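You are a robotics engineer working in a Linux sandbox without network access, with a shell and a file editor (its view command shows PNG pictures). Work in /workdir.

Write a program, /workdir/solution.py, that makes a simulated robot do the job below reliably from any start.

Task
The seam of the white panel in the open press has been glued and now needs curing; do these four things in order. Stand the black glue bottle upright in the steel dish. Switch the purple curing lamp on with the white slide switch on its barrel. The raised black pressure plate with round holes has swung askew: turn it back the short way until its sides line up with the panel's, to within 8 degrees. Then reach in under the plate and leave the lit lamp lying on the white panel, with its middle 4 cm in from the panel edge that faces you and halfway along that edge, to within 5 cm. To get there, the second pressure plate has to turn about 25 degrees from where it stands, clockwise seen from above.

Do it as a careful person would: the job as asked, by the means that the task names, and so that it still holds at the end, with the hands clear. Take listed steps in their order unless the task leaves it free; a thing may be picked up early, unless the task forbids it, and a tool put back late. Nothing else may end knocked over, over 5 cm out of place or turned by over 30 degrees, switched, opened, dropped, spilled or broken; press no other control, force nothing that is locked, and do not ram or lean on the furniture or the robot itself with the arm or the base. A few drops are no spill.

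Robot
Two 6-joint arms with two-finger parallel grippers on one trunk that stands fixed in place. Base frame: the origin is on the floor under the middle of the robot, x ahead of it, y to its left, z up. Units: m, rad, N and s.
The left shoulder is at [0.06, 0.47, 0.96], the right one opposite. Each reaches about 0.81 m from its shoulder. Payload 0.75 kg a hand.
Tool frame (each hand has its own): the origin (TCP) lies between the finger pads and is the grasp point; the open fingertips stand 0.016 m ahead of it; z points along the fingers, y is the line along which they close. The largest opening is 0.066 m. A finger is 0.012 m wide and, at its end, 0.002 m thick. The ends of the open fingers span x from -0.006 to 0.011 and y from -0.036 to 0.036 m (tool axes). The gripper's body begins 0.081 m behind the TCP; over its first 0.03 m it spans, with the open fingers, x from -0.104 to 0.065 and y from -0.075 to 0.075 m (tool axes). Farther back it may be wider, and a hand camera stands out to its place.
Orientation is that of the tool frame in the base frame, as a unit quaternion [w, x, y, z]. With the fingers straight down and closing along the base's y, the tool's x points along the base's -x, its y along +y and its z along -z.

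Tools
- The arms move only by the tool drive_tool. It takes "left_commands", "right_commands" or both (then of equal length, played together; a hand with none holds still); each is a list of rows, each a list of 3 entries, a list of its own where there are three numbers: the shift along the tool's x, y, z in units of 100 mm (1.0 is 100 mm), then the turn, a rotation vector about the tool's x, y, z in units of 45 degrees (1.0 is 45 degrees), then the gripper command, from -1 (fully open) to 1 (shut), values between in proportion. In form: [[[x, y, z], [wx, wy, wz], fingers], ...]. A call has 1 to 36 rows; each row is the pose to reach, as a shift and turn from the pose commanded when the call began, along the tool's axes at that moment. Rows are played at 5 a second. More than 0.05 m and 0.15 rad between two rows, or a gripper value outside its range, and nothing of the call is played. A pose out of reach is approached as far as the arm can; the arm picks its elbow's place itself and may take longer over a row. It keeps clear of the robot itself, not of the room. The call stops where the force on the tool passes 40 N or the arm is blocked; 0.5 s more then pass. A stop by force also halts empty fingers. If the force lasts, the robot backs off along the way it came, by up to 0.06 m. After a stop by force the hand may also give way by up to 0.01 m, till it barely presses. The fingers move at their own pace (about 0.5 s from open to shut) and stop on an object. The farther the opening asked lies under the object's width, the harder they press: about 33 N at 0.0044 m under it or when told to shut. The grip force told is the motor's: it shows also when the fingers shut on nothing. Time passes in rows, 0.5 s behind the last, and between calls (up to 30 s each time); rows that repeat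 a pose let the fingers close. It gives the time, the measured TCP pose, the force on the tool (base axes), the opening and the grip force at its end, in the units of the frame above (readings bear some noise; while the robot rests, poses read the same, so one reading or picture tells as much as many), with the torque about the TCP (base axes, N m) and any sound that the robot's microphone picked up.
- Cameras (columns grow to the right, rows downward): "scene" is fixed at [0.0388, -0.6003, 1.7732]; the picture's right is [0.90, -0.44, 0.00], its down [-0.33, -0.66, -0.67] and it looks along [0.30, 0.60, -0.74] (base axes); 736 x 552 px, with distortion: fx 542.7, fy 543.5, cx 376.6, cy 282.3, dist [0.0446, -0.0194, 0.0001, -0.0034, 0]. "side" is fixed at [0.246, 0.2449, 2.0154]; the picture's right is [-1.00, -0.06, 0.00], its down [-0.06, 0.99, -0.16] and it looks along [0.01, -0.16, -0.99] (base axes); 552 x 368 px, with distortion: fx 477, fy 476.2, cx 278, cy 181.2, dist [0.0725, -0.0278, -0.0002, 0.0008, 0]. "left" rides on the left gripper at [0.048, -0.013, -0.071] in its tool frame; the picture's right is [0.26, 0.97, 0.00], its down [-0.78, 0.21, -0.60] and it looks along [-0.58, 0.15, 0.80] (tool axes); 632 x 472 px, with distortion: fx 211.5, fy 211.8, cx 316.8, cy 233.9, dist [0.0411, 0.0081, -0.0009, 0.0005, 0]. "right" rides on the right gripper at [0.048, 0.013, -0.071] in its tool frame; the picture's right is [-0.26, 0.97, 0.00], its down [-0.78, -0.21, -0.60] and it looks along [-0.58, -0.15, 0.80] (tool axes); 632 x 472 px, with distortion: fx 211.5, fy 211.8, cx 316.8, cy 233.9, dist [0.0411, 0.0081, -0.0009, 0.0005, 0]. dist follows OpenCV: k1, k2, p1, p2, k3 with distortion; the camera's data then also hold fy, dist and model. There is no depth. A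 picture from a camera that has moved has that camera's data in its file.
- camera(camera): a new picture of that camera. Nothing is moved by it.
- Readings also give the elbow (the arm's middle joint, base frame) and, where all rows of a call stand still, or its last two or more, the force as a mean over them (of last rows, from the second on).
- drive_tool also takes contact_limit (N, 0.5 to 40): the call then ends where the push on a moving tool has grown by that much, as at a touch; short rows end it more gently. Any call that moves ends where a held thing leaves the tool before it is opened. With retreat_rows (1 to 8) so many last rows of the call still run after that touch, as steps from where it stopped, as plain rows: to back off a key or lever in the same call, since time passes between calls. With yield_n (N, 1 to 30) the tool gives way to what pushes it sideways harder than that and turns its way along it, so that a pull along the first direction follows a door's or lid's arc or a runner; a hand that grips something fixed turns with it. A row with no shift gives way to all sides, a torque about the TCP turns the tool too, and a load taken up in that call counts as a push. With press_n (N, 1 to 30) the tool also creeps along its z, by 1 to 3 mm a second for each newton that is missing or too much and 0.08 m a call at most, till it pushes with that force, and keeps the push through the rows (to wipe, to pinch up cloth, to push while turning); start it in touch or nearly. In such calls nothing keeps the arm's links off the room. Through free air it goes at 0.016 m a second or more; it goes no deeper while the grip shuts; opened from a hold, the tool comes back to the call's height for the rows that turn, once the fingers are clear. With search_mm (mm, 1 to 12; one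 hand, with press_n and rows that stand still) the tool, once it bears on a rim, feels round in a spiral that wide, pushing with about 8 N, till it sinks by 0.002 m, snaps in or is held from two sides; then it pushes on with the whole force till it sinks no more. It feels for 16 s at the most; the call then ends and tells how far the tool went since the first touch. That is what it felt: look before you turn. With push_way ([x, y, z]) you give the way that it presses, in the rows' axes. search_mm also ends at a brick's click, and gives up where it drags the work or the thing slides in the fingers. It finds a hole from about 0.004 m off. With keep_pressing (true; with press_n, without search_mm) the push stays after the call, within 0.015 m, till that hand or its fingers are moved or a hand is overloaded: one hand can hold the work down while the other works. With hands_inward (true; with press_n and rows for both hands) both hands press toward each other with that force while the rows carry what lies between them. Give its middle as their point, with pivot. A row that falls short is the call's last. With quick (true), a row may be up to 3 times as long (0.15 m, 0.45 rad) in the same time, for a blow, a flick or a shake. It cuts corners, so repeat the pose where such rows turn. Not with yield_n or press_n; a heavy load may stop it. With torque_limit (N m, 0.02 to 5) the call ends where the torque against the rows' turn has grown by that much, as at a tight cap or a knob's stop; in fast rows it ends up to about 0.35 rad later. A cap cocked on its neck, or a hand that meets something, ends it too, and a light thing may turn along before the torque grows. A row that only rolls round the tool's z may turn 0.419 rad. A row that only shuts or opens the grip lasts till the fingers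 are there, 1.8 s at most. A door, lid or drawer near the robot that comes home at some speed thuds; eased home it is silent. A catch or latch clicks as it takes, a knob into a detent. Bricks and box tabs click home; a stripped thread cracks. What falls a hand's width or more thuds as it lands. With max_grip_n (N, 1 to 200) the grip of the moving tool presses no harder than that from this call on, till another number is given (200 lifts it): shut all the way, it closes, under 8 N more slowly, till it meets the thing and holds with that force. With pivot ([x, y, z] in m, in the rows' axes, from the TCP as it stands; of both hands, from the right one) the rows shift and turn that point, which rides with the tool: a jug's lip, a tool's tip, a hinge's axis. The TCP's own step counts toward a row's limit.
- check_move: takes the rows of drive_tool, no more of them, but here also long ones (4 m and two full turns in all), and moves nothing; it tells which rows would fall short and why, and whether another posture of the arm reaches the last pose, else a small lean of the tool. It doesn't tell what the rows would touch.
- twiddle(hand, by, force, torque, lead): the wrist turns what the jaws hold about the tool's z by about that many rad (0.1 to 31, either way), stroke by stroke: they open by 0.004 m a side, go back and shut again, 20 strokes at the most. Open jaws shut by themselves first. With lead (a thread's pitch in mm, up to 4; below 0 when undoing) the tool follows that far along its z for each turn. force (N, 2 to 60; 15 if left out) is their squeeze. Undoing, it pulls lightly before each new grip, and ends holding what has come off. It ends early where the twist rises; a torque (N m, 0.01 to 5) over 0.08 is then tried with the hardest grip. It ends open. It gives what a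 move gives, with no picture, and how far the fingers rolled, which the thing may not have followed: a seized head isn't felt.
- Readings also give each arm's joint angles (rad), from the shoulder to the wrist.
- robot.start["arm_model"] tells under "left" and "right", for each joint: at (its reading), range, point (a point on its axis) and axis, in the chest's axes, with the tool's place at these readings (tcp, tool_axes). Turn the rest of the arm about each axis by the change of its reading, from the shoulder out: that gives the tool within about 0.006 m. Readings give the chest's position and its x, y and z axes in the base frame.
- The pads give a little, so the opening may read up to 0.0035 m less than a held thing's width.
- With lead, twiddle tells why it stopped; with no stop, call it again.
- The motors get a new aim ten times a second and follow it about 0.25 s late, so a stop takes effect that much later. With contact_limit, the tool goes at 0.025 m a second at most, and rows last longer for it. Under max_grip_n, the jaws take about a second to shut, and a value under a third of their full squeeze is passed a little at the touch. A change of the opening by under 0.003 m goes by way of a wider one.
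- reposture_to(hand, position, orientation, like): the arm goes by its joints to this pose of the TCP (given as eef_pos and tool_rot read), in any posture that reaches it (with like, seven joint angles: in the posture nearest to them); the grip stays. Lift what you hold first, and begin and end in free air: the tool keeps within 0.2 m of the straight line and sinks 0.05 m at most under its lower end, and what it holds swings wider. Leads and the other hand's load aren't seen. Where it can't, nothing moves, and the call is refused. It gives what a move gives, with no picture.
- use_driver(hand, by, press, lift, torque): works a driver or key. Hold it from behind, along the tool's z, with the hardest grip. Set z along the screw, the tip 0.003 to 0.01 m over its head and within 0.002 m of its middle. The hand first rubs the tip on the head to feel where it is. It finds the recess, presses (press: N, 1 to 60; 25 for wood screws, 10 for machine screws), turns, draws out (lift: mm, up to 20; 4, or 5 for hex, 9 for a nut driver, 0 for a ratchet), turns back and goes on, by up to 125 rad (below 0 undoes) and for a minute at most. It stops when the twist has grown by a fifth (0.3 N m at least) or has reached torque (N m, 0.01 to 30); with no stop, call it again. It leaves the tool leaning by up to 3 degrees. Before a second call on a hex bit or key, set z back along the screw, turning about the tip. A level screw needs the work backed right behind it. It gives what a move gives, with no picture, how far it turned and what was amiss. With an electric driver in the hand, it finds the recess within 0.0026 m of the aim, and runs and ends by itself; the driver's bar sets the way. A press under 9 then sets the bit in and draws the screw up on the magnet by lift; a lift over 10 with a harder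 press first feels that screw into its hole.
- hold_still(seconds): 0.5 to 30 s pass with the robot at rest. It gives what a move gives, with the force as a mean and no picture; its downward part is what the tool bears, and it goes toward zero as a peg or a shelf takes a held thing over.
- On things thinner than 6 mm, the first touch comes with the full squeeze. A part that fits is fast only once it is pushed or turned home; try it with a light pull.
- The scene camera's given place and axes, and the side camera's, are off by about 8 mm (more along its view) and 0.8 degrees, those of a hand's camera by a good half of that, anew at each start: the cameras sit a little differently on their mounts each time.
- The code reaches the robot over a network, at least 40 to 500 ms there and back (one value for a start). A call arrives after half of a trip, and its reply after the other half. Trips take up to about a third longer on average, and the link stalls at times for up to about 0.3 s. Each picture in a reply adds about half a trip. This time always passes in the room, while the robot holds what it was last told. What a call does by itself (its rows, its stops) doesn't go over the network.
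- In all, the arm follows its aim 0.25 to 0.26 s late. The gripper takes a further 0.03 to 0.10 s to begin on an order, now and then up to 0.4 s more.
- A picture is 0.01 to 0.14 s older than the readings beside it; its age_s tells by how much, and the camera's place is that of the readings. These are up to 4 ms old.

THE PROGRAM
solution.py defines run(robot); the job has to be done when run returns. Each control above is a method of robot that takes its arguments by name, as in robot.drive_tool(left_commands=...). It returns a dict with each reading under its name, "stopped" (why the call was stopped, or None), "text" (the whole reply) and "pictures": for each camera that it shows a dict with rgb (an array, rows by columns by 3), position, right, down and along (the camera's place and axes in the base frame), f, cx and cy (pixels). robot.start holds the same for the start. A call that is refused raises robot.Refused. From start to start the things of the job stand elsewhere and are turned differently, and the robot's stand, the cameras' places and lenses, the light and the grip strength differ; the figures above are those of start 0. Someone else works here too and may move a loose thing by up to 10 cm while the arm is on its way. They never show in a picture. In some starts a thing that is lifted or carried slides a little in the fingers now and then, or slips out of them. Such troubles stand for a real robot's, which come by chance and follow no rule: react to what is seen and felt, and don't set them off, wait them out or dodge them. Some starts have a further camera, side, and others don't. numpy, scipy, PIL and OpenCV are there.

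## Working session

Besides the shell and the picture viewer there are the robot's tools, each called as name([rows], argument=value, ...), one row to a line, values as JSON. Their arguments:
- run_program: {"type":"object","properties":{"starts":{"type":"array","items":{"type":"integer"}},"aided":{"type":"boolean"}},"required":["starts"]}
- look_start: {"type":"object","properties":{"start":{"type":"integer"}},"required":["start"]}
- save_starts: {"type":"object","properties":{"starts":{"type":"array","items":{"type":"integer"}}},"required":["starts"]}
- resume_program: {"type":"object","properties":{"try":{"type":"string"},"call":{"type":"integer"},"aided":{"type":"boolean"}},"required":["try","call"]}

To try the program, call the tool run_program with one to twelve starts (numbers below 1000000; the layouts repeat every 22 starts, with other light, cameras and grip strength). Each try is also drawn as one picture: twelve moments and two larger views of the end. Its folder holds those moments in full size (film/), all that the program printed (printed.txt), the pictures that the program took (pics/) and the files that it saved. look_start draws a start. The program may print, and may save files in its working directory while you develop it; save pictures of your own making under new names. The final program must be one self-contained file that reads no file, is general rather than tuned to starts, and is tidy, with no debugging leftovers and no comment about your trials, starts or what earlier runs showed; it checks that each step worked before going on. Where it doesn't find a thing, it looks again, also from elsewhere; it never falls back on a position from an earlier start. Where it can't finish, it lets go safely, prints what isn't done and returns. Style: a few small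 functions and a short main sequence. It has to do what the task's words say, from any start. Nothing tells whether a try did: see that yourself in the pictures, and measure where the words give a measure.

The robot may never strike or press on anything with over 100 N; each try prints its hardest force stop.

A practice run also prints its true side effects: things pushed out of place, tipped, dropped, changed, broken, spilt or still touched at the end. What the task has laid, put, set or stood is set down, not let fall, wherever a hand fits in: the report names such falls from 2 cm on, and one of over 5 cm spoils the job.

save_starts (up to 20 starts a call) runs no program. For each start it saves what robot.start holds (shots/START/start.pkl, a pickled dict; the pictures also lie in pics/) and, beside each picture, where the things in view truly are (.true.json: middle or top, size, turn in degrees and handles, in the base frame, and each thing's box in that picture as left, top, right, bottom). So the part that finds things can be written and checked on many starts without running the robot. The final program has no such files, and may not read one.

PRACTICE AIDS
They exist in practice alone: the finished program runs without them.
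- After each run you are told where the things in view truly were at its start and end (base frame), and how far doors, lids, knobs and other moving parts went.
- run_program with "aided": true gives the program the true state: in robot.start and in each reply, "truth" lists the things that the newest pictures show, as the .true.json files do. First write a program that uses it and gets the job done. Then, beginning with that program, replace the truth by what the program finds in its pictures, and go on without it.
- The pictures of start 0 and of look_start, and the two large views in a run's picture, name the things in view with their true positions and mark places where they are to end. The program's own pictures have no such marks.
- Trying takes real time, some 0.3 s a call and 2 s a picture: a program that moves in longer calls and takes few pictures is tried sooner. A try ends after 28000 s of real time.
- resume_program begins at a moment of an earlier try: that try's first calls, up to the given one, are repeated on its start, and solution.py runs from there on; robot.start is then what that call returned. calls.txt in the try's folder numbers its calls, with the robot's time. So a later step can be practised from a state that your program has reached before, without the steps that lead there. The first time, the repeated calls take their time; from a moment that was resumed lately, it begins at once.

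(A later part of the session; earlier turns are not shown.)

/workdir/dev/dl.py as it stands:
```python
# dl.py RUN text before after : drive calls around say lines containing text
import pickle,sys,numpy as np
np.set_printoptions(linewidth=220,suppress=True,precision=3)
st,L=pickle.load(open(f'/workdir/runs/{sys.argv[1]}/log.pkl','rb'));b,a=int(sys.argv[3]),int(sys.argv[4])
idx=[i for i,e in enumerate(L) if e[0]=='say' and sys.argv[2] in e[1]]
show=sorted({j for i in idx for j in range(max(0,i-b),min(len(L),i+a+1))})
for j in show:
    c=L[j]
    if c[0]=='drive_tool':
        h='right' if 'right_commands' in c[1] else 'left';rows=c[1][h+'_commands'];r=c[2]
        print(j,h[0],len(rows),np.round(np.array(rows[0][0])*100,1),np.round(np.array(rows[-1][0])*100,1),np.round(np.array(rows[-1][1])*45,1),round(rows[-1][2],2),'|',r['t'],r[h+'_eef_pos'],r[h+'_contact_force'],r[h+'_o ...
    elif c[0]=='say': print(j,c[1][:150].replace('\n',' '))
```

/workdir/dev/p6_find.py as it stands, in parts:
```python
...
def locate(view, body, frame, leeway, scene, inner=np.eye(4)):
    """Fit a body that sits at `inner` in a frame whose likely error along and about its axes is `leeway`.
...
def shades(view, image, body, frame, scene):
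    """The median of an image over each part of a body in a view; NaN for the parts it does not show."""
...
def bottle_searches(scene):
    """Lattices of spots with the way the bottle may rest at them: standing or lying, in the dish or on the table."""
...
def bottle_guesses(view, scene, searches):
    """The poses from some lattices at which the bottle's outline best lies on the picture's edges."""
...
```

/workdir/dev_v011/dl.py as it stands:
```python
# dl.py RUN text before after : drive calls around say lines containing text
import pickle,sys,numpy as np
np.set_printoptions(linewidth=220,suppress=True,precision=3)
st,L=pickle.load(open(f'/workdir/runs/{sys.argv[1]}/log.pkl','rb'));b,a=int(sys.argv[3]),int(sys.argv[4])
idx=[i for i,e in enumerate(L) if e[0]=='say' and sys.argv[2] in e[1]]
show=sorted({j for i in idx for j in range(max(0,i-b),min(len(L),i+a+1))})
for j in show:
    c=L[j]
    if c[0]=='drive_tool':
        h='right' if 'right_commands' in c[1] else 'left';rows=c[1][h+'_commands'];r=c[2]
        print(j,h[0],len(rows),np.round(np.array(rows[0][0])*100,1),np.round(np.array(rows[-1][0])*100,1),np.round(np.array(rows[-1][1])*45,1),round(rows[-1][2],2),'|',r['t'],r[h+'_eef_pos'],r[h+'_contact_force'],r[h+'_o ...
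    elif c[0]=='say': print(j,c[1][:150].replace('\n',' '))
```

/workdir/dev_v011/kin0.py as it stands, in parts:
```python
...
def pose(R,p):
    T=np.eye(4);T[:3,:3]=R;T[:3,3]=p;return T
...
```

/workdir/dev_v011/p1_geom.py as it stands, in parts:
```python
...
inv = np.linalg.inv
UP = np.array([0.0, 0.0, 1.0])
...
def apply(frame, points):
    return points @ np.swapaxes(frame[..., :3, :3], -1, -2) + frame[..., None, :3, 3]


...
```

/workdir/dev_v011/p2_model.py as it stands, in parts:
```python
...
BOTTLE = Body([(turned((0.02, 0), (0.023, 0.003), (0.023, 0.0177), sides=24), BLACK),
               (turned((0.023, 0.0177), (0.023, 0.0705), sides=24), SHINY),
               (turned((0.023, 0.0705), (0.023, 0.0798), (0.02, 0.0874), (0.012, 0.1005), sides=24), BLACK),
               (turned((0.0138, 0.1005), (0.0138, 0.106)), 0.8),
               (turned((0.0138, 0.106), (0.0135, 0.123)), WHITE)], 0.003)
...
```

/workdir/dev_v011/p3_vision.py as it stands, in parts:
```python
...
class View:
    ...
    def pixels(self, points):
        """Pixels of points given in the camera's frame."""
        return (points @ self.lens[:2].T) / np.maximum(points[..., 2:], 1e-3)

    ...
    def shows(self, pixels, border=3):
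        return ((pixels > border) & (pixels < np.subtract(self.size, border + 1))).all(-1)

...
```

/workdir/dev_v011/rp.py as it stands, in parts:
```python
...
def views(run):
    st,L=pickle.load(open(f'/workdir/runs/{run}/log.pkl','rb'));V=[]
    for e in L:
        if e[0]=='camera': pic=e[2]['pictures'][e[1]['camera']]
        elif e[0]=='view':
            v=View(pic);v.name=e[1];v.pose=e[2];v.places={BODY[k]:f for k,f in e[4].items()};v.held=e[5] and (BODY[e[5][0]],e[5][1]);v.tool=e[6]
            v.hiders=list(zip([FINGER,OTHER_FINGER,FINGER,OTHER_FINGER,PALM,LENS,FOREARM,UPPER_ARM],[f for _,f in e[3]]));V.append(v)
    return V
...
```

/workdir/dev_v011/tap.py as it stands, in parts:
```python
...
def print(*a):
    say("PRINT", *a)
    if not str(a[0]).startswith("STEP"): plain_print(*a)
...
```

run_program(starts=[0,5,10], aided=true)

```text
start 0: the program ran to its end; ended at 134 s after 69 calls; force stops 0; side effects: none; picture: runs/013_start0/film.png
truly, at the start (base frame, m): glue bottle middle [0.302, 0.158, 0.861], turned -55.0 degrees; kitting dish middle [0.42, 0.308, 0.821], turned 135.0 degrees; curing lamp switch middle [0.314, -0.14, 0.83], slid to 0.0 (shut 0.0, open 0.008); second pressure plate middle [0.504, -0.007, 1.109], turned to 25.0 degrees (shut 0.0, open 360.0); curing lamp middle [0.322, -0.14, 0.813], turned 178.0 degrees; finished cover panel middle [0.504, -0.007, 0.981], turned 0.0 degrees; second full-turn button middle [0.532, 0.469, 1.223], slid to -0.0 (shut 0.0, open 0.004); second speed switch middle [0.54, 0.554, 1.227], turned to 90.0 degrees (shut 0.0, open 90.0); lid middle [0.302, 0.158, 0.918], turned -55.0 degrees; second front lifting shoe middle [0.504, -0.147, 0.968], slid to -0.0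 (shut 0.0, open 0.022); second back lifting shoe middle [0.504, 0.133, 0.968], slid to -0.0 (shut 0.0, open 0.022)
truly, at the end (base frame, m): glue bottle middle [0.421, 0.309, 0.875], turned 123.0 degrees; kitting dish middle [0.42, 0.308, 0.821], turned 135.0 degrees; curing lamp switch middle [0.314, -0.14, 0.83], slid to 0.0 (shut 0.0, open 0.008); second pressure plate middle [0.504, -0.007, 1.109], turned to 25.0 degrees (shut 0.0, open 360.0); curing lamp middle [0.322, -0.14, 0.813], turned 178.0 degrees; finished cover panel middle [0.504, -0.007, 0.981], turned 0.0 degrees; lid middle [0.421, 0.309, 0.932], turned 123.0 degrees; second full-turn button middle [0.532, 0.469, 1.223], slid to -0.0 (shut 0.0, open 0.004); second speed switch middle [0.54, 0.554, 1.227], turned to 90.0 degrees (shut 0.0, open 90.0); second front lifting shoe middle [0.504, -0.147, 0.968], slid to -0.0 (shut 0.0, open 0.022); second back lifting shoe middle [0.504, 0.133, 0.968], slid to -0.0 (shut 0.0, open 0.022); second left lifting shoe middle [0.364, -0.007, 0.968], slid to -0.0 (shut 0.0, open 0.022); second press ram middle [0.502, -0.007, 1.217], slid to 0.11 (shut -0.008, open 0.11)
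truly, parts that move: curing lamp switch slides from 0 (shut) to 8 (open) mm: 0 at the start, 0 to 0 on the way, 0 at the end; second pressure plate turns from 0 (shut) to 360 (open) degrees: 25 at the start, 25 to 25 on the way, 25 at the end; second full-turn button slides from 0 (shut) to 4 (open) mm: -0 at the start, -0 to -0 on the way, -0 at the end; second speed switch turns from 0 (shut) to 90 (open) degrees: 90 at the start, 90 to 90 on the way, 90 at the end; second front lifting shoe slides from 0 (shut) to 22 (open) mm: -0 at the start, -0 to -0 on the way, -0 at the end; second back lifting shoe slides from 0 (shut) to 22 (open) mm: -0 at the start, -0 to -0 on the way, -0 at the end; second left lifting shoe slides from 0 (shut) to 22 (open) mm: -0 at the start, -0 to -0 on the way, -0 at the end; second press ram slides from -8 (shut) to 110 (open) mm: 110 at the start, 110 to 110 on the way, 110 at the end
DROP [-0.168  0.218  0.877]
Setback: injected.

start 5: the program ran to its end; ended at 105 s after 66 calls; force stops 1, the hardest at 56 N; side effects: none; picture: runs/013_start5/film.png
truly, at the start (base frame, m): glue bottle middle [0.271, 0.14, 0.861], turned 99.0 degrees; kitting dish middle [0.401, 0.392, 0.821], turned -88.0 degrees; curing lamp switch middle [0.356, -0.1, 0.83], slid to 0.0 (shut 0.0, open 0.008); second pressure plate middle [0.504, 0.043, 1.109], turned to 25.0 degrees (shut 0.0, open 360.0); curing lamp middle [0.358, -0.092, 0.813], turned -108.0 degrees; finished cover panel middle [0.504, 0.043, 0.981], turned 0.0 degrees; second speed switch middle [0.54, 0.604, 1.227], turned to 90.0 degrees (shut 0.0, open 90.0); second zero button middle [0.532, 0.689, 1.223], slid to -0.0 (shut 0.0, open 0.004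); lid middle [0.271, 0.14, 0.918], turned 99.0 degrees
truly, at the end (base frame, m): glue bottle middle [0.406, 0.389, 0.875], turned -134.0 degrees; kitting dish middle [0.401, 0.392, 0.821], turned -88.0 degrees; curing lamp switch middle [0.356, -0.1, 0.83], slid to 0.0 (shut 0.0, open 0.008); second pressure plate middle [0.504, 0.043, 1.109], turned to 25.0 degrees (shut 0.0, open 360.0); curing lamp middle [0.358, -0.092, 0.813], turned -108.0 degrees; finished cover panel middle [0.504, 0.043, 0.981], turned 0.0 degrees; lid middle [0.406, 0.389, 0.932], turned -134.0 degrees; second back lifting shoe middle [0.504, 0.183, 0.968], slid to -0.0 (shut 0.0, open 0.022); second speed switch middle [0.54, 0.604, 1.227], turned to 90.0 degrees (shut 0.0, open 90.0); second left lifting shoe middle [0.364, 0.043, 0.968], slid to -0.0 (shut 0.0, open 0.022); second press ram middle [0.502, 0.043, 1.217], slid to 0.11 (shut -0.008, open 0.11); second front lifting shoe middle [0.504, -0.097, 0.968], slid to -0.0 (shut 0.0, open 0.022); second zero button middle [0.532, 0.689, 1.223], slid to -0.0 (shut 0.0, open 0.004); second turntable middle [0.504, 0.043, 0.944], turned to 0.0 degrees (shut 0.0, open 360.0)
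truly, parts that move: curing lamp switch slides from 0 (shut) to 8 (open) mm: 0 at the start, 0 to 0 on the way, 0 at the end; second pressure plate turns from 0 (shut) to 360 (open) degrees: 25 at the start, 25 to 25 on the way, 25 at the end; second speed switch turns from 0 (shut) to 90 (open) degrees: 90 at the start, 90 to 90 on the way, 90 at the end; second zero button slides from 0 (shut) to 4 (open) mm: -0 at the start, -0 to -0 on the way, -0 at the end; second left lifting shoe slides from 0 (shut) to 22 (open) mm: -0 at the start, -0 to -0 on the way, -0 at the end; second press ram slides from -8 (shut) to 110 (open) mm: 110 at the start, 110 to 110 on the way, 110 at the end; second turntable turns from 0 (shut) to 360 (open) degrees: 0 at the start, 0 to 0 on the way, 0 at the end; second back lifting shoe slides from 0 (shut) to 22 (open) mm: -0 at the start, -0 to -0 on the way, -0 at the end
DROP [-0.196  0.23   0.828]
Setback: injected.

start 10: the program ran to its end; ended at 148 s after 72 calls; force stops 0; side effects: none; picture: runs/013_start10/film.png
truly, at the start (base frame, m): glue bottle middle [0.316, 0.072, 0.861], turned -59.0 degrees; kitting dish middle [0.428, 0.228, 0.821], turned 101.0 degrees; curing lamp switch middle [0.242, -0.024, 0.83], slid to 0.0 (shut 0.0, open 0.008); second pressure plate middle [0.504, -0.007, 1.109], turned to 25.0 degrees (shut 0.0, open 360.0); curing lamp middle [0.241, -0.032, 0.813], turned 82.0 degrees; finished cover panel middle [0.504, -0.007, 0.981], turned 0.0 degrees; second front lifting shoe middle [0.504, -0.147, 0.968], slid to -0.0 (shut 0.0, open 0.022); second back lifting shoe middle [0.504, 0.133, 0.968], slid to -0.0 (shut 0.0, open 0.022)
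truly, at the end (base frame, m): glue bottle middle [0.427, 0.225, 0.875], turned -111.0 degrees; kitting dish middle [0.428, 0.228, 0.821], turned 101.0 degrees; curing lamp switch middle [0.242, -0.024, 0.83], slid to 0.0 (shut 0.0, open 0.008); second pressure plate middle [0.504, -0.007, 1.109], turned to 25.0 degrees (shut 0.0, open 360.0); curing lamp middle [0.241, -0.032, 0.813], turned 82.0 degrees; finished cover panel middle [0.504, -0.007, 0.981], turned 0.0 degrees; lid middle [0.427, 0.225, 0.932], turned -111.0 degrees; second front lifting shoe middle [0.504, -0.147, 0.968], slid to -0.0 (shut 0.0, open 0.022); second back lifting shoe middle [0.504, 0.133, 0.968], slid to -0.0 (shut 0.0, open 0.022); second left lifting shoe middle [0.364, -0.007, 0.968], slid to -0.0 (shut 0.0, open 0.022); second press ram middle [0.502, -0.007, 1.217], slid to 0.11 (shut -0.008, open 0.11)
truly, parts that move: curing lamp switch slides from 0 (shut) to 8 (open) mm: 0 at the start, 0 to 0 on the way, 0 at the end; second pressure plate turns from 0 (shut) to 360 (open) degrees: 25 at the start, 25 to 25 on the way, 25 at the end; second front lifting shoe slides from 0 (shut) to 22 (open) mm: -0 at the start, -0 to -0 on the way, -0 at the end; second back lifting shoe slides from 0 (shut) to 22 (open) mm: -0 at the start, -0 to -0 on the way, -0 at the end; second left lifting shoe slides from 0 (shut) to 22 (open) mm: -0 at the start, -0 to -0 on the way, -0 at the end; second press ram slides from -8 (shut) to 110 (open) mm: 110 at the start, 110 to 110 on the way, 110 at the end; second turntable turns from 0 (shut) to 360 (open) degrees: 0 at the start, 0 to 0 on the way, 0 at the end
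DROP [-0.22   0.136  0.846]
Setback: injected.
```

```bash
cd /workdir; for s in 0 5 10; do echo == $s; cat runs/013_start$s/say.txt | grep -v "^settle\|^route\|^push\|^    [dlp]\|^left_\|^right" | cut -c1-200 | sed -n '/DROP/,$p'; done; python3 dev/dl.py 013_start5 STOPPED 10 4
```

```text
== 0
PRINT DROP [-0.168  0.218  0.877]
PRINT Setback: injected.
look 5 l [-0.165  0.221  0.953] [ 2. 50. -6.] d 1.7 0.3 38 0.55
look 6 l [-0.252  0.22   0.966] [ 1. 50.  0.] d 3.9 0.6 103 0.72
  seen dish [-0.086  0.316  0.8  ] 0.0 1.0
    bottle 1 []
    bottle 7 []
    bottle 7 [-6, -6]
look 7 l [-0.186  0.349  0.962] [ -80.   35. -179.] d 1.2 0.8 176 0.87
  seen lamp [-0.182 -0.138  0.801] 178.0 1.0
  seen dish [-0.084  0.314  0.8  ] 0.0 1.0
    bottle 1 []
    bottle 7 []
    bottle 7 [51, 47, 46, 45, 44, 43]
  seen bottle [-0.182  0.204  0.824] -130.3 0.02
plan left 28 [-0.231  0.146  0.831] [50. 65. -0.] to [-0.084  0.314  0.812] -48
look 8 l [-0.245  0.135  0.881] [50. 64.  0.] d 1.8 0.7 54 0.74
  seen dish [-0.086  0.312  0.8  ] 0.0 1.0
    bottle 1 [46]
  seen bottle [-0.184  0.199  0.824] 50.4 -0.03
grip 0.0444
look 9 l [-0.232  0.139  0.831] [51. 62.  1.] d 0.0 0.0 29 0.62
hand [46.7, 47.1] [2.1, -0.4, 0.8, -0.3, 1.2, -0.5]
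look 10 l [-0.097  0.364  0.904] [13. 59. 20.] d 0.0 0.0 4 1.0
hand [54.1, 55.4] [-1.9, 0.2, 1.0, -0.3, -2.6, -0.5]
  seen dish [-0.09   0.322  0.8  ] 0.0 1.0
look 11 l [-0.102  0.358  0.916] [ 22.  41. 122.] d 3.2 0.8 49 0.66
hand [66.6, 77.7] [0.2, 0.2, 0.7, 0.3, 1.5, 0.7]
look 12 l [-0.097  0.319  0.944] [  24.   27. -180.] d 0.5 0.1 50 0.64
hand [46.2, 50.3] [0.1, -0.1, 0.2, 0.1, 0.3, 0.0]
  seen dish [-0.086  0.314  0.8  ] 0.0 1.0
look 13 r [-0.253 -0.034  0.975] [59. 52. -0.] d 11.1 1.0 175 0.89
  seen dish [-0.086  0.316  0.8  ] 0.0 1.0
down [ 1.5 -0.1  3.3] 13
look 14 l [-0.092  0.311  0.894] [  24.   26. -180.] d 1.1 0.2 78 0.79
hand [19.0, 22.1] [-0.0, 0.2, -0.7, 0.0, -2.9, 0.2]
look 15 l [-0.187  0.272  0.943] [  19.   35. -180.] d 3.2 0.6 96 0.72
  seen dish [-0.082  0.31   0.8  ] 0.0 1.0
    bottle 1 [30]
  seen bottle [-0.083  0.312  0.815] 0.0 1.0
== 5
PRINT DROP [-0.196  0.23   0.828]
PRINT Setback: injected.
look 5 l [-0.19   0.236  0.906] [17. 51. -5.] d 2.2 0.4 57 0.71
hand [-57.9, -53.8] [0.1, -1.0, 1.2, 0.6, -0.3, -0.6]
look 6 l [-0.214  0.244  0.907] [53. 47. -7.] d 4.0 0.8 91 0.86
hand [-57.5, -62.6] [3.1, -0.6, -1.4, 0.6, 1.0, -0.6]
  seen dish [-0.106  0.346  0.8  ] 0.0 1.0
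STOPPED t: 40.5
down [ 1.6  1.  -0.8] 15
look 7 l [-0.266  0.198  0.965] [40. 50. -1.] d 3.8 0.3 101 0.72
  seen dish [-0.1    0.358  0.8  ] 0.0 1.0
    bottle 1 [83]
  seen bottle [-0.21   0.233  0.8  ] 0.0 1.0
plan left 37 [-0.21   0.233  0.874] [-70.  48.  -0.] to [-0.1    0.358  0.812] 36
look 8 l [-0.22   0.266  0.922] [-71.  47.   0.] d 4.3 0.6 222 0.8
  seen dish [-0.104  0.348  0.8  ] 0.0 1.0
    bottle 1 [93]
  seen bottle [-0.21   0.232  0.801] 0.0 1.0
  seen plate [0. 0. 0.] 25.3 1.0
grip 0.0443
look 9 l [-0.211  0.231  0.882] [-70.  48.  -0.] d 0.8 0.2 106 0.75
hand [74.2, 75.1] [2.0, -0.5, -1.6, -0.4, -1.7, 0.3]
look 10 l [-0.187  0.26   0.94 ] [-59.  48.  -1.] d 0.3 0.1 174 0.98
hand [105.8, 105.8] [0.0, -0.0, 0.0, -0.0, 0.1, -0.1]
  seen lamp [-0.144 -0.136  0.799] -107.9 1.0
  seen dish [-0.102  0.348  0.8  ] 0.0 1.0
look 11 l [-0.1    0.348  0.939] [-35.  50.  -2.] d 1.3 0.2 81 0.82
hand [83.8, 83.8] [-0.1, 0.0, 0.2, -0.1, 0.1, -0.0]
look 12 r [-0.254 -0.034  0.981] [59. 51. -1.] d 4.1 0.5 158 0.79
  seen lamp [-0.143 -0.133  0.8  ] -106.9 1.0
  seen dish [-0.104  0.346  0.8  ] 0.0 1.0
down [1.8 0.8 2.4] 11
look 13 l [-0.098  0.348  0.889] [-34.  50.  -1.] d 0.8 0.2 78 0.85
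hand [94.8, 95.0] [0.1, 0.0, -0.6, 0.3, -1.2, -0.2]
  seen dish [-0.102  0.348  0.8  ] 0.0 1.0
look 14 l [-0.158  0.401  0.974] [-39.  50.   0.] d 1.2 0.3 127 0.65
  seen lamp [-0.145 -0.134  0.8  ] -107.9 1.0
  seen dish [-0.102  0.35   0.8  ] 0.0 1.0
    bottle 1 [89]
  seen bottle [-0.101  0.35   0.816] 0.0 1.0
== 10
PRINT DROP [-0.22   0.136  0.846]
PRINT Setback: injected.
look 5 l [-0.218  0.13   0.919] [-22.  35.   4.] d 0.9 0.2 50 1.0
look 6 l [-0.296  0.169  0.959] [-20.  50.   1.] d 1.0 0.2 161 0.8
  seen lamp [-0.261 -0.025  0.798] 81.9 1.0
  seen dish [-0.078  0.236  0.8  ] 0.0 1.0
    bottle 1 []
    bottle 7 []
    bottle 7 [83, 81, 78, 78, 24, 24, 20]
  seen bottle [-0.184  0.195  0.823] 131.9 0.01
  seen plate [0. 0. 0.] 26.0 1.0
plan left 23 [-0.234  0.252  0.829] [-74.  68. -28.] to [-0.078  0.236  0.812] -72
look 7 l [-0.235  0.273  0.89 ] [-70.  67. -24.] d 2.4 0.5 172 0.74
  seen dish [-0.08   0.234  0.8  ] 0.0 1.0
    bottle 1 [98]
  seen bottle [-0.186  0.195  0.823] 131.5 0.0
grip 0.0448
look 8 l [-0.239  0.254  0.835] [-75.  69. -28.] d 0.3 0.0 63 0.7
hand [83.5, 83.5] [-1.8, -0.4, 1.6, -0.1, -1.1, -0.6]
look 9 l [-0.121  0.248  0.939] [-77.  37. -98.] d 0.3 0.2 82 0.88
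hand [49.1, 47.2] [3.7, -0.1, -2.6, 0.1, 0.6, 0.2]
look 10 l [-0.103  0.233  0.944] [ -70.   25. -146.] d 3.2 0.7 93 0.7
hand [55.4, 53.4] [-2.1, 0.6, 2.9, 0.2, -1.9, 0.5]
  seen lamp [-0.264 -0.023  0.801] 82.0 1.0
  seen dish [-0.08   0.236  0.8  ] 0.0 1.0
look 11 l [-0.081  0.242  0.945] [ -62.   17. -180.] d 3.2 0.6 129 0.73
hand [76.3, 76.3] [0.0, 0.0, -0.0, 0.1, 0.0, -0.0]
  seen lamp [-0.262 -0.025  0.802] 81.8 1.0
  seen dish [-0.078  0.232  0.8  ] 0.0 1.0
look 12 r [-0.213  0.092  0.925] [ 38.  20. 178.] d 11.8 1.2 88 0.73
  seen lamp [-0.263 -0.026  0.799] 81.8 1.0
  seen dish [-0.078  0.234  0.8  ] 0.0 1.0
down [ 1.7 -1.4  4.9] 15
look 13 l [-0.08   0.238  0.894] [ -63.   17. -180.] d 0.4 0.2 116 0.84
hand [73.9, 73.9] [-0.9, -0.4, -1.8, -0.2, 0.1, -0.9]
  seen lamp [-0.262 -0.026  0.802] 82.0 1.0
look 14 l [-0.134  0.321  0.944] [ -60.   35. -180.] d 2.6 0.3 181 0.94
  seen dish [-0.076  0.234  0.8  ] 0.0 1.0
    bottle 1 []
    bottle 7 []
    bottle 7 []
look 15 l [-0.189  0.23   1.061] [ 1. 65.  1.] d 2.5 0.7 138 0.79
  seen dish [-0.076  0.238  0.8  ] 0.0 1.0
    bottle 1 []
    bottle 7 [39, 38, 35]
  seen bottle [-0.07   0.233  0.802] 0.0 1.0
81 l 11 [ 5.7 -0.7  3.4] [37.8 20.4 -4.3] [-26.8  -4.  -27.8] 1.0 | 38.7 [0.2891, 0.2822, 0.9057] [3.3, 14.7, 30.3] 0.0205 [ 1.107  0.134  2.145 -0.681  1.299  2.52 ] None
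84 look 6 l [-0.214  0.244  0.907] [53. 47. -7.] d 4.0 0.8 91 0.86
85 hand [-57.5, -62.6] [3.1, -0.6, -1.4, 0.6, 1.0, -0.6]
86     lamp []
87     dish 0.63 [-0.11, 0.35] 0.42
88   seen dish [-0.106  0.346  0.8  ] 0.0 1.0
89     plate 0 24.3
90 l 2 [9.2 6.3 4.8] [17.8 14.4  9.7] [-4.   2.2  2.2] 1.0 | 40.5 [0.2884, 0.282, 0.9064] [1.0, 2.0, 0.8] 0.0203 [ 1.108  0.133  2.142 -0.675  1.304  2.524] STOP
91 STOPPED t: 40.5 left_eef_pos: [0.2884, 0.282, 0.9064] left_tool_rot: [0.334, -0.482, 0.8, 0.128] left_contact_force: [1.0, 2.0, 0.8] left_moment: [0.0
92 l 1 [4.4 1.9 6.4] [4.4 1.9 6.4] [-0.3 -0.4  0.4] 1.0 | 41.3 [0.2902, 0.2827, 0.9062] [-0.1, -0.8, 15.4] 0.02 [ 1.108  0.134  2.149 -0.689  1.297  2.525] None
93 down [ 1.6  1.  -0.8] 15
94 l 4 [ 0.  0. -0.] [ 0.  0. -0.] [ 0. -0.  0.] -1.0 | 43.9 [0.2905, 0.2827, 0.9065] [-0.2, 3.1, -0.1] 0.0659 [ 1.108  0.134  2.147 -0.691  1.299  2.525] None
95 l 4 [ -2.8  -2.4 -11.4] [ -2.2  -2.2 -47.4] [ 0.6  0.8 -0.5] -1.0 | 45.3 [0.2719, 0.262, 0.9287] [1.5, 0.9, -8.7] 0.0659 [ 1.18   0.124  2.066 -0.63   1.415  2.51 ] None
```

```bash
cd /workdir/dev; cat rp.py rl.py t15.py; python3 rp.py 013_start10 13 14 15
```

```text
# rp.py RUN i j k ... : overlay of the program's belief on its hand views
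from mock import *
import pickle
from mont import mont
g=load('p6_find.py','dbg.py');globals().update(g)
BODY=dict(press=PRESS,stand=STAND,plate=PLATE,lamp=LAMP,bottle=BOTTLE,dish=DISH)
def views(run):
    st,L=pickle.load(open(f'/workdir/runs/{run}/log.pkl','rb'));V=[]
    for e in L:
        if e[0]=='camera': pic=e[2]['pictures'][e[1]['camera']]
        elif e[0]=='view':
            v=View(pic);v.name=e[1];v.pose=e[2];v.places={BODY[k]:f for k,f in e[4].items()};v.held=e[5] and (BODY[e[5][0]],e[5][1]);v.tool=e[6]
            v.hiders=list(zip([FINGER,OTHER_FINGER,FINGER,OTHER_FINGER,PALM,LENS,FOREARM,UPPER_ARM],[f for _,f in e[3]]));V.append(v)
    return V
def wire(v,scene,sc=2,gam=.55):
    im=cv2.resize((255*np.clip(v.rgb/1.1,0,1)**gam).astype(np.uint8),None,fx=sc,fy=sc,interpolation=cv2.INTER_CUBIC)
    for b,f in scene:
        P=apply(inv(v.pose)@f,b.points);k=P[:,2]>.02
        if b is PRESS: k&=~np.isnan(b.shades[b.part])
        for u,i in zip((v.pixels(P[k])+.5)*sc-.5,b.part[k]):
            if abs(u).max()<5000: cv2.circle(im,(int(u[0]),int(u[1])),1,[(255,0,0),(0,255,0),(0,160,255),(255,255,0),(255,0,255)][i%5],-1)
    return im
if __name__=='__main__':
    V=views(sys.argv[1]);I=[int(a) for a in sys.argv[2:]]
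    mont([wire(V[i],list(V[i].places.items())+V[i].hiders[:2]+([V[i].held] if V[i].held else [])) for i in I],'/workdir/m0.png',2 if len(I)<=4 else 3,800 if len(I)<=4 else 600,1)
# replay the hand looks of logged runs through the current code
from mock import *
import pickle,types
g=load('p6_find.py','p7_task.py','dbg.py');globals().update(g)
BODY=dict(press=PRESS,stand=STAND,plate=PLATE,lamp=LAMP,bottle=BOTTLE,dish=DISH)
RUNS=['009_start0','009_start19']+[f'010_start{k}' for k in range(1,7)]
def replay(run,fn):
    st,L=pickle.load(open(f'/workdir/runs/{run}/log.pkl','rb'))
    rb=types.SimpleNamespace(start=st);first=[e for e in L if e[0]=='view'][0]
    places={PRESS:np.eye(4),STAND:np.eye(4)};arms={n:Arm(rb,n,places) for n in('left','right')}
    arms['left'].other,arms['right'].other=arms['right'],arms['left'];places[STAND]=first[4]['stand'];i=0
    for e in L:
        if e[0]=='drive_tool':
            a=arms['left' if 'left_commands' in e[1] else 'right'];q=a.reading;t=a.tool();a.read(e[2])
            a.spread=a.spread+.02*min(max(np.linalg.norm((a.tool()-t)[:3,3]),.3*abs(a.reading-q).max()),1)*DRIFT_SPREAD
        elif e[0]=='camera': rb.camera=lambda camera,r=e[2]:r
        elif e[0]=='view':
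            a=arms[e[1]];places.clear();places.update({BODY[k]:f for k,f in e[4].items()})
            a.held=e[5] and (BODY[e[5][0]],inv(e[6])@e[5][1]);fn(i,a,e);i+=1
def stats(run):
    R=[]
    def fn(i,a,e):
        got=[];g['debug']=lambda k,*x:got.append(x) if k=='look' else 0
        v=a.look();_,_,before,found,share=got[-1];d=pose_vector(inv(before)@a.tool());o=pose_vector(inv(e[6])@a.tool())
        R.append((i,found,share,np.linalg.norm(d[:3])*1e3,np.linalg.norm(d[3:])*57,np.linalg.norm(o[:3])*1e3))
    replay(run,fn);return np.array(R)
if __name__=='__main__':
    A=[]
    for run in sys.argv[1:] or RUNS:
        R=stats(run);A.append(R)
        print(run,' '.join(f'{r[0]:.0f}:{r[1]:.0f}/{r[2]*100:.0f}/{r[3]:.0f}/{r[5]:.0f}' for r in R if r[2]<.6 or r[3]==0 or r[5]>5 or (r[3]>6 and r[1]<150)),flush=True)
    A=np.vstack(A);print(len(A),'share pct',np.percentile(A[:,2],[5,25,50,75]).round(2),'rejected',(A[:,3]==0).sum(),'median d',np.median(A[A[:,3]>0,3]).round(2))
# replay observe() over logged runs; compact report
from rl import *
def one(run):
    out=[]
    def fn(i,a,e):
        del LOG[:];old=dict(a.places);t=time.time()
        if a.held:
            if S.get('h') is not None and S['h'][0] is a.held[0] and S['i']==i-1: a.held=S['h']
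        a.other.held=None
        v=observe(a);S['h']=a.held;S['i']=i
        L=[x[1].strip() for x in LOG if x[0]=='say']
        s=f'{i}{a.name[0]}'
        for b in FINDERS:
            n=NAMES[b];ev=[l for l in L if l.startswith(n)]
            if b in v.seen:
                d='new' if b not in old else (f'{np.degrees(yaw_of(a.places[b])):.1f}' if b is PLATE else f'{np.linalg.norm((a.places[b]-old[b])[:3,3])*1000:.0f}mm')
                w=ev[-1].replace('[','').replace(']','').split();s+=f' {n[0].upper()}:{d}({" ".join(w[1:3] if b is LAMP else w[2:3] if b is BOTTLE else w[1:2])})'
            elif b in old and ev and in_sight(v,middle(b,old),around_it(b,v,old)) and b is not PLATE: s+=f' {n[0]}?({ev[0][len(n):].strip()})'
            elif b is PLATE and float(ev[0].split()[1])>25: s+=f' p?({ev[0][6:]})'
        s+=''.join(' H%.0f,%.0f x%.0f z%.0f p%.1f'%tuple(np.array(eval(l[4:].replace('] [',',')))[[0,1,2,4,6]]) for l in L if l.startswith('hand'))
        out.append(' '.join(s.split()))
    S={};replay(run,fn);print(run,' | '.join(out),flush=True)
np.set_printoptions(precision=0,suppress=True)
for run in sys.argv[1:]: one(run)
```

View /workdir/m0.png

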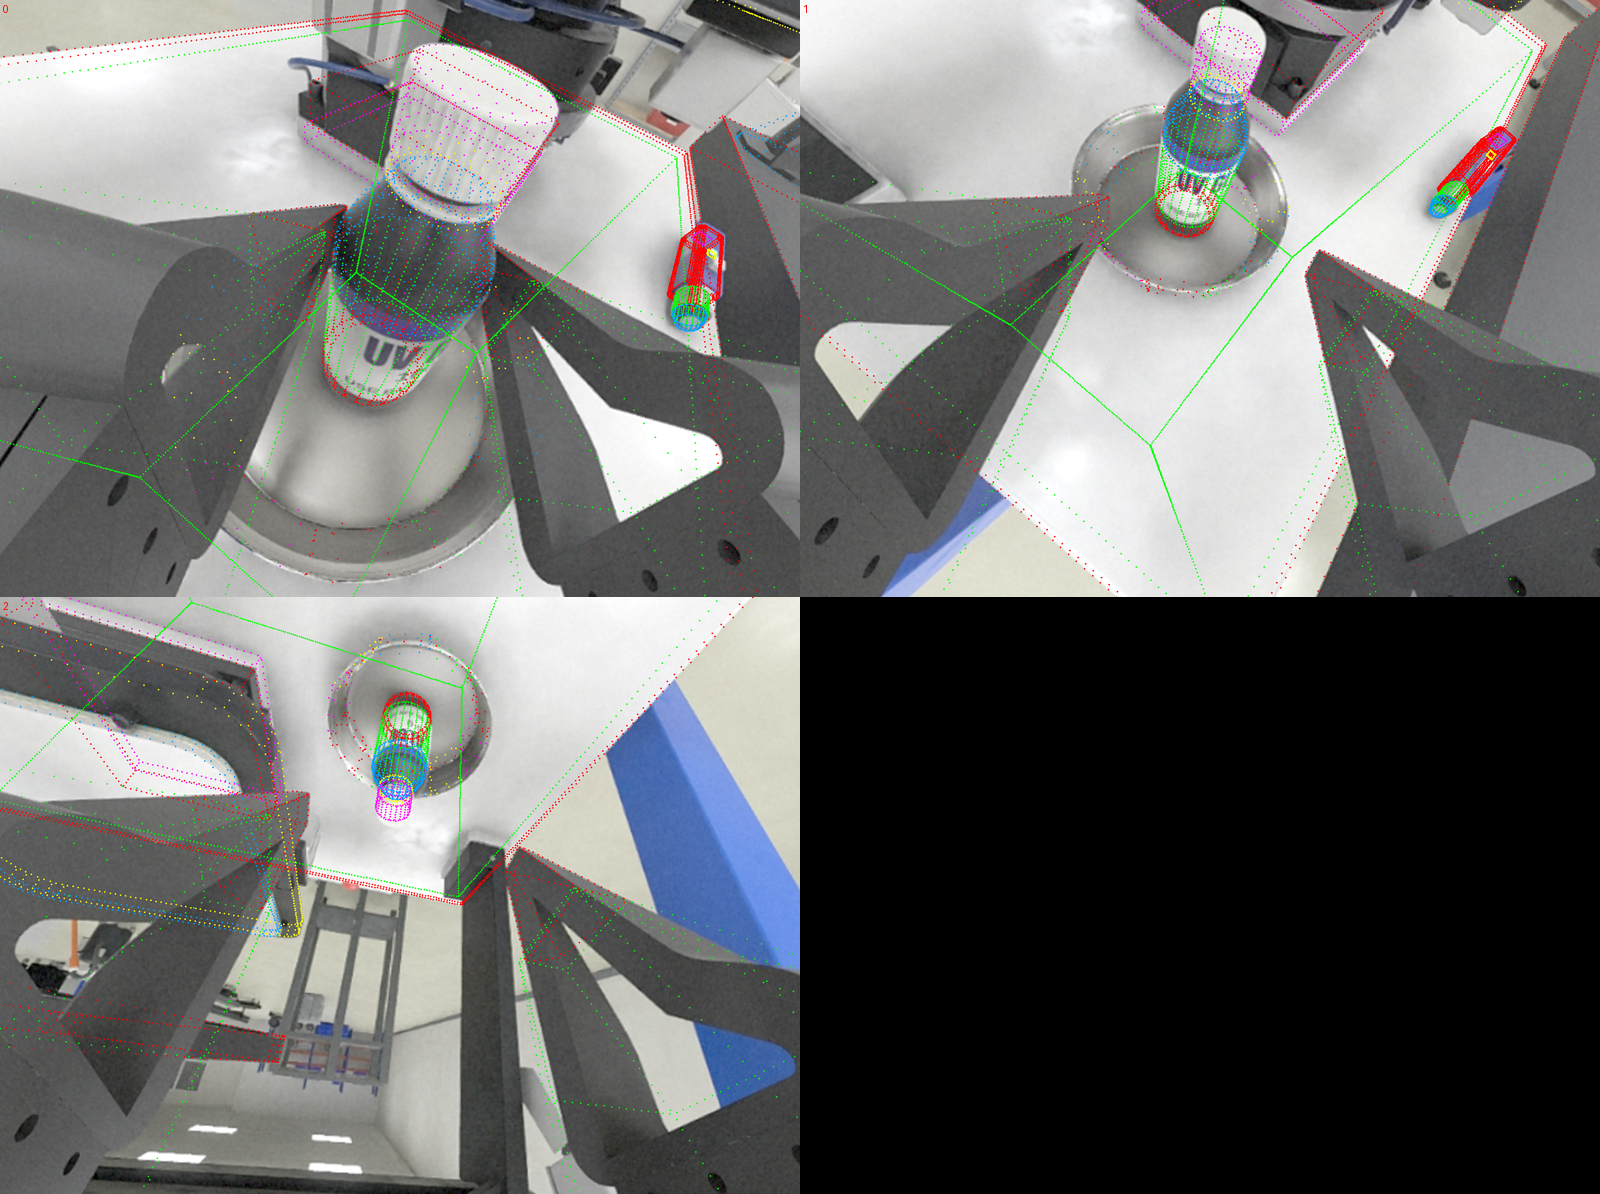

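```bash
cd /workdir/dev; export OMP_NUM_THREADS=1 OPENBLAS_NUM_THREADS=1; cat > t18.py <<'E'
from rp import *
import glob
np.set_printoptions(precision=2,suppress=True,linewidth=200)
R=[]
for run in sorted(glob.glob('/workdir/runs/01[013]*')):
    run=run.split('/')[-1]
    for i,v in enumerate(views(run)):
        if BOTTLE in v.places:
            sc=[it for it in v.places.items() if it[0] is not BOTTLE]+v.hiders
            m=apply(inv(v.pose)@v.places[BOTTLE],.06*UP)
            if not v.shows(v.pixels(m),0)[0]: continue
            f,e=locate(v,BOTTLE,v.places[BOTTLE]@pose(.06*UP),(.007,.007,.003,.02,.02,.02),sc,pose(-.06*UP))
            if e>28:
                s=shades(v,v.grey,BOTTLE,f,sc);R.append((e,*s))
                if not(s[2]<.65 and not s[0]>.72 and (s[0]<.72 if np.isnan(s[4]) else s[4]>s[2]+.12)): print(run,i,round(e),np.array(s),m[0].round(2))
R=np.array(R);print(len(R));print(np.nanpercentile(R,[0,5,50,95,100],axis=0))
E
python3 t18.py
```

```text
013_start10 14 35 [0.83 0.87 0.46 0.71 0.93] [-0.   -0.08  0.19]
013_start10 15 42 [0.8  0.83 0.48 0.82 1.01] [-0.   -0.12  0.27]
61
[[ 28.7    0.33   0.48   0.42   0.45   0.68]
 [ 31.     0.34   0.52   0.43   0.47   0.76]
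 [ 58.55   0.47   0.87   0.5    0.58   0.88]
 [ 89.44   0.62   1.01   0.56   0.92   1.01]
 [101.26   0.83   1.03   0.64   0.97   1.02]]
```

```bash
cd /workdir/dev; export OMP_NUM_THREADS=1 OPENBLAS_NUM_THREADS=1; cat > t19.py <<'E'
from rp import *
import glob
np.set_printoptions(precision=2,suppress=True,linewidth=200)
runs=[r.split('/')[-1] for r in sorted(glob.glob('/workdir/runs/01[01]*'))][int(sys.argv[1])::2]
for run in runs:
    for i,v in list(enumerate(views(run)))[::2]:
        true=v.places.get(BOTTLE, v.held[1] if v.held and v.held[0] is BOTTLE else None)
        if true is None or (v.held and v.held[0] is BOTTLE): continue
        sc=[it for it in v.places.items() if it[0] is not BOTTLE]+v.hiders+([v.held] if v.held else [])
        for se in bottle_searches(sc):
            for guess in bottle_guesses(v,sc,se):
                centre, leeway = pose(apply(guess, 0.06 * UP)[0]), (0.007, 0.007, 0.003, 0.02, 0.02, 0.02)
                if guess[2, 2] < 0.97: leeway = (0.007, 0.007, 0.004, 0.06, 0.06, 0.09)
                f,e=locate(v,BOTTLE,centre,leeway,sc,inv(centre)@guess)
                d=np.linalg.norm((f-true)[:3,3])
                if e>18 and d>.025:
                    s=shades(v,v.grey,BOTTLE,f,sc)
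                    if s[2]<.65 and (s[0]<.72 if np.isnan(s[4]) else s[4]>s[2]+.12): print(run,i,round(e),round(d,2),f[:3,3],round(f[2,2],2),np.array(s),flush=True)
E
timeout 560 python3 t19.py 0 > s1.txt & timeout 560 python3 t19.py 1 > s2.txt; wait; cat s1.txt s2.txt
```

```text
010_start1 2 22 0.12 [-0.02  0.07  0.8 ] 1.0 [0.42 0.32 0.39  nan  nan]
010_start3 14 35 0.08 [-0.18  0.2   0.83] -0.08 [0.57 0.95 0.53  nan 0.98]
010_start3 14 42 0.09 [-0.19  0.2   0.84] -0.11 [0.58 0.94 0.53 0.68 0.97]
010_start3 14 32 0.08 [-0.18  0.2   0.83] -0.09 [0.57 0.95 0.52  nan 0.97]
010_start3 22 48 0.03 [-0.14  0.23  0.83] 0.23 [0.62 0.49 0.48 0.65 0.91]
010_start3 24 44 0.08 [-0.18  0.21  0.82] -0.03 [0.54 0.9  0.49  nan 0.9 ]
010_start3 24 39 0.08 [-0.18  0.21  0.82] -0.03 [0.54 0.9  0.49  nan 0.9 ]
010_start3 24 39 0.08 [-0.18  0.21  0.82] -0.03 [0.54 0.9  0.49  nan 0.9 ]
010_start3 28 59 0.09 [-0.19  0.2   0.84] -0.11 [0.55 0.89 0.52 0.77 0.89]
010_start3 28 26 0.07 [-0.17  0.21  0.83] -0.03 [0.55 0.89 0.55  nan 0.9 ]
010_start3 32 51 0.03 [-0.12  0.22  0.84] 0.23 [0.47 0.9  0.51 0.64 0.93]
010_start3 34 27 0.08 [-0.17  0.2   0.83] -0.07 [0.55 0.96 0.51  nan  nan]
010_start3 34 27 0.08 [-0.17  0.19  0.83] -0.07 [0.55 0.96 0.49  nan  nan]
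010_start3 38 51 0.03 [-0.12  0.22  0.84] 0.23 [0.46 0.89 0.51 0.66 0.93]
010_start3 40 28 0.08 [-0.17  0.2   0.83] -0.07 [0.55 0.96 0.54  nan 0.96]
010_start3 40 27 0.08 [-0.17  0.2   0.83] -0.07 [0.55 0.96 0.53  nan 0.95]
010_start3 40 45 0.09 [-0.19  0.2   0.84] -0.1 [0.54 0.95 0.52 0.7  0.76]
010_start3 46 26 0.03 [-0.11  0.21  0.82] 0.01 [0.96 0.94 0.52 0.73 1.02]
010_start3 46 19 0.03 [-0.11  0.21  0.82] -0.01 [0.96 0.94 0.52 0.76 1.02]
010_start3 50 25 0.09 [-0.19  0.21  0.84] -0.01 [0.53 0.85 0.39  nan  nan]
010_start3 52 26 0.04 [-0.14  0.23  0.83] 0.23 [0.61 0.49 0.5  0.6  0.9 ]
010_start5 38 21 0.09 [-0.07 -0.26  0.83] -0.01 [0.52 0.8  0.64  nan  nan]
011_start8 34 23 0.03 [-0.2   0.33  0.81] 1.0 [0.59 0.77 0.5  0.56 0.8 ]
010_start4 10 24 0.51 [-0.16 -0.28  0.82] -0.01 [ nan  nan 0.47 0.84 0.8 ]
010_start4 18 22 0.03 [-0.05  0.24  0.8 ] 1.0 [ nan 0.87 0.56 0.72 0.97]
```

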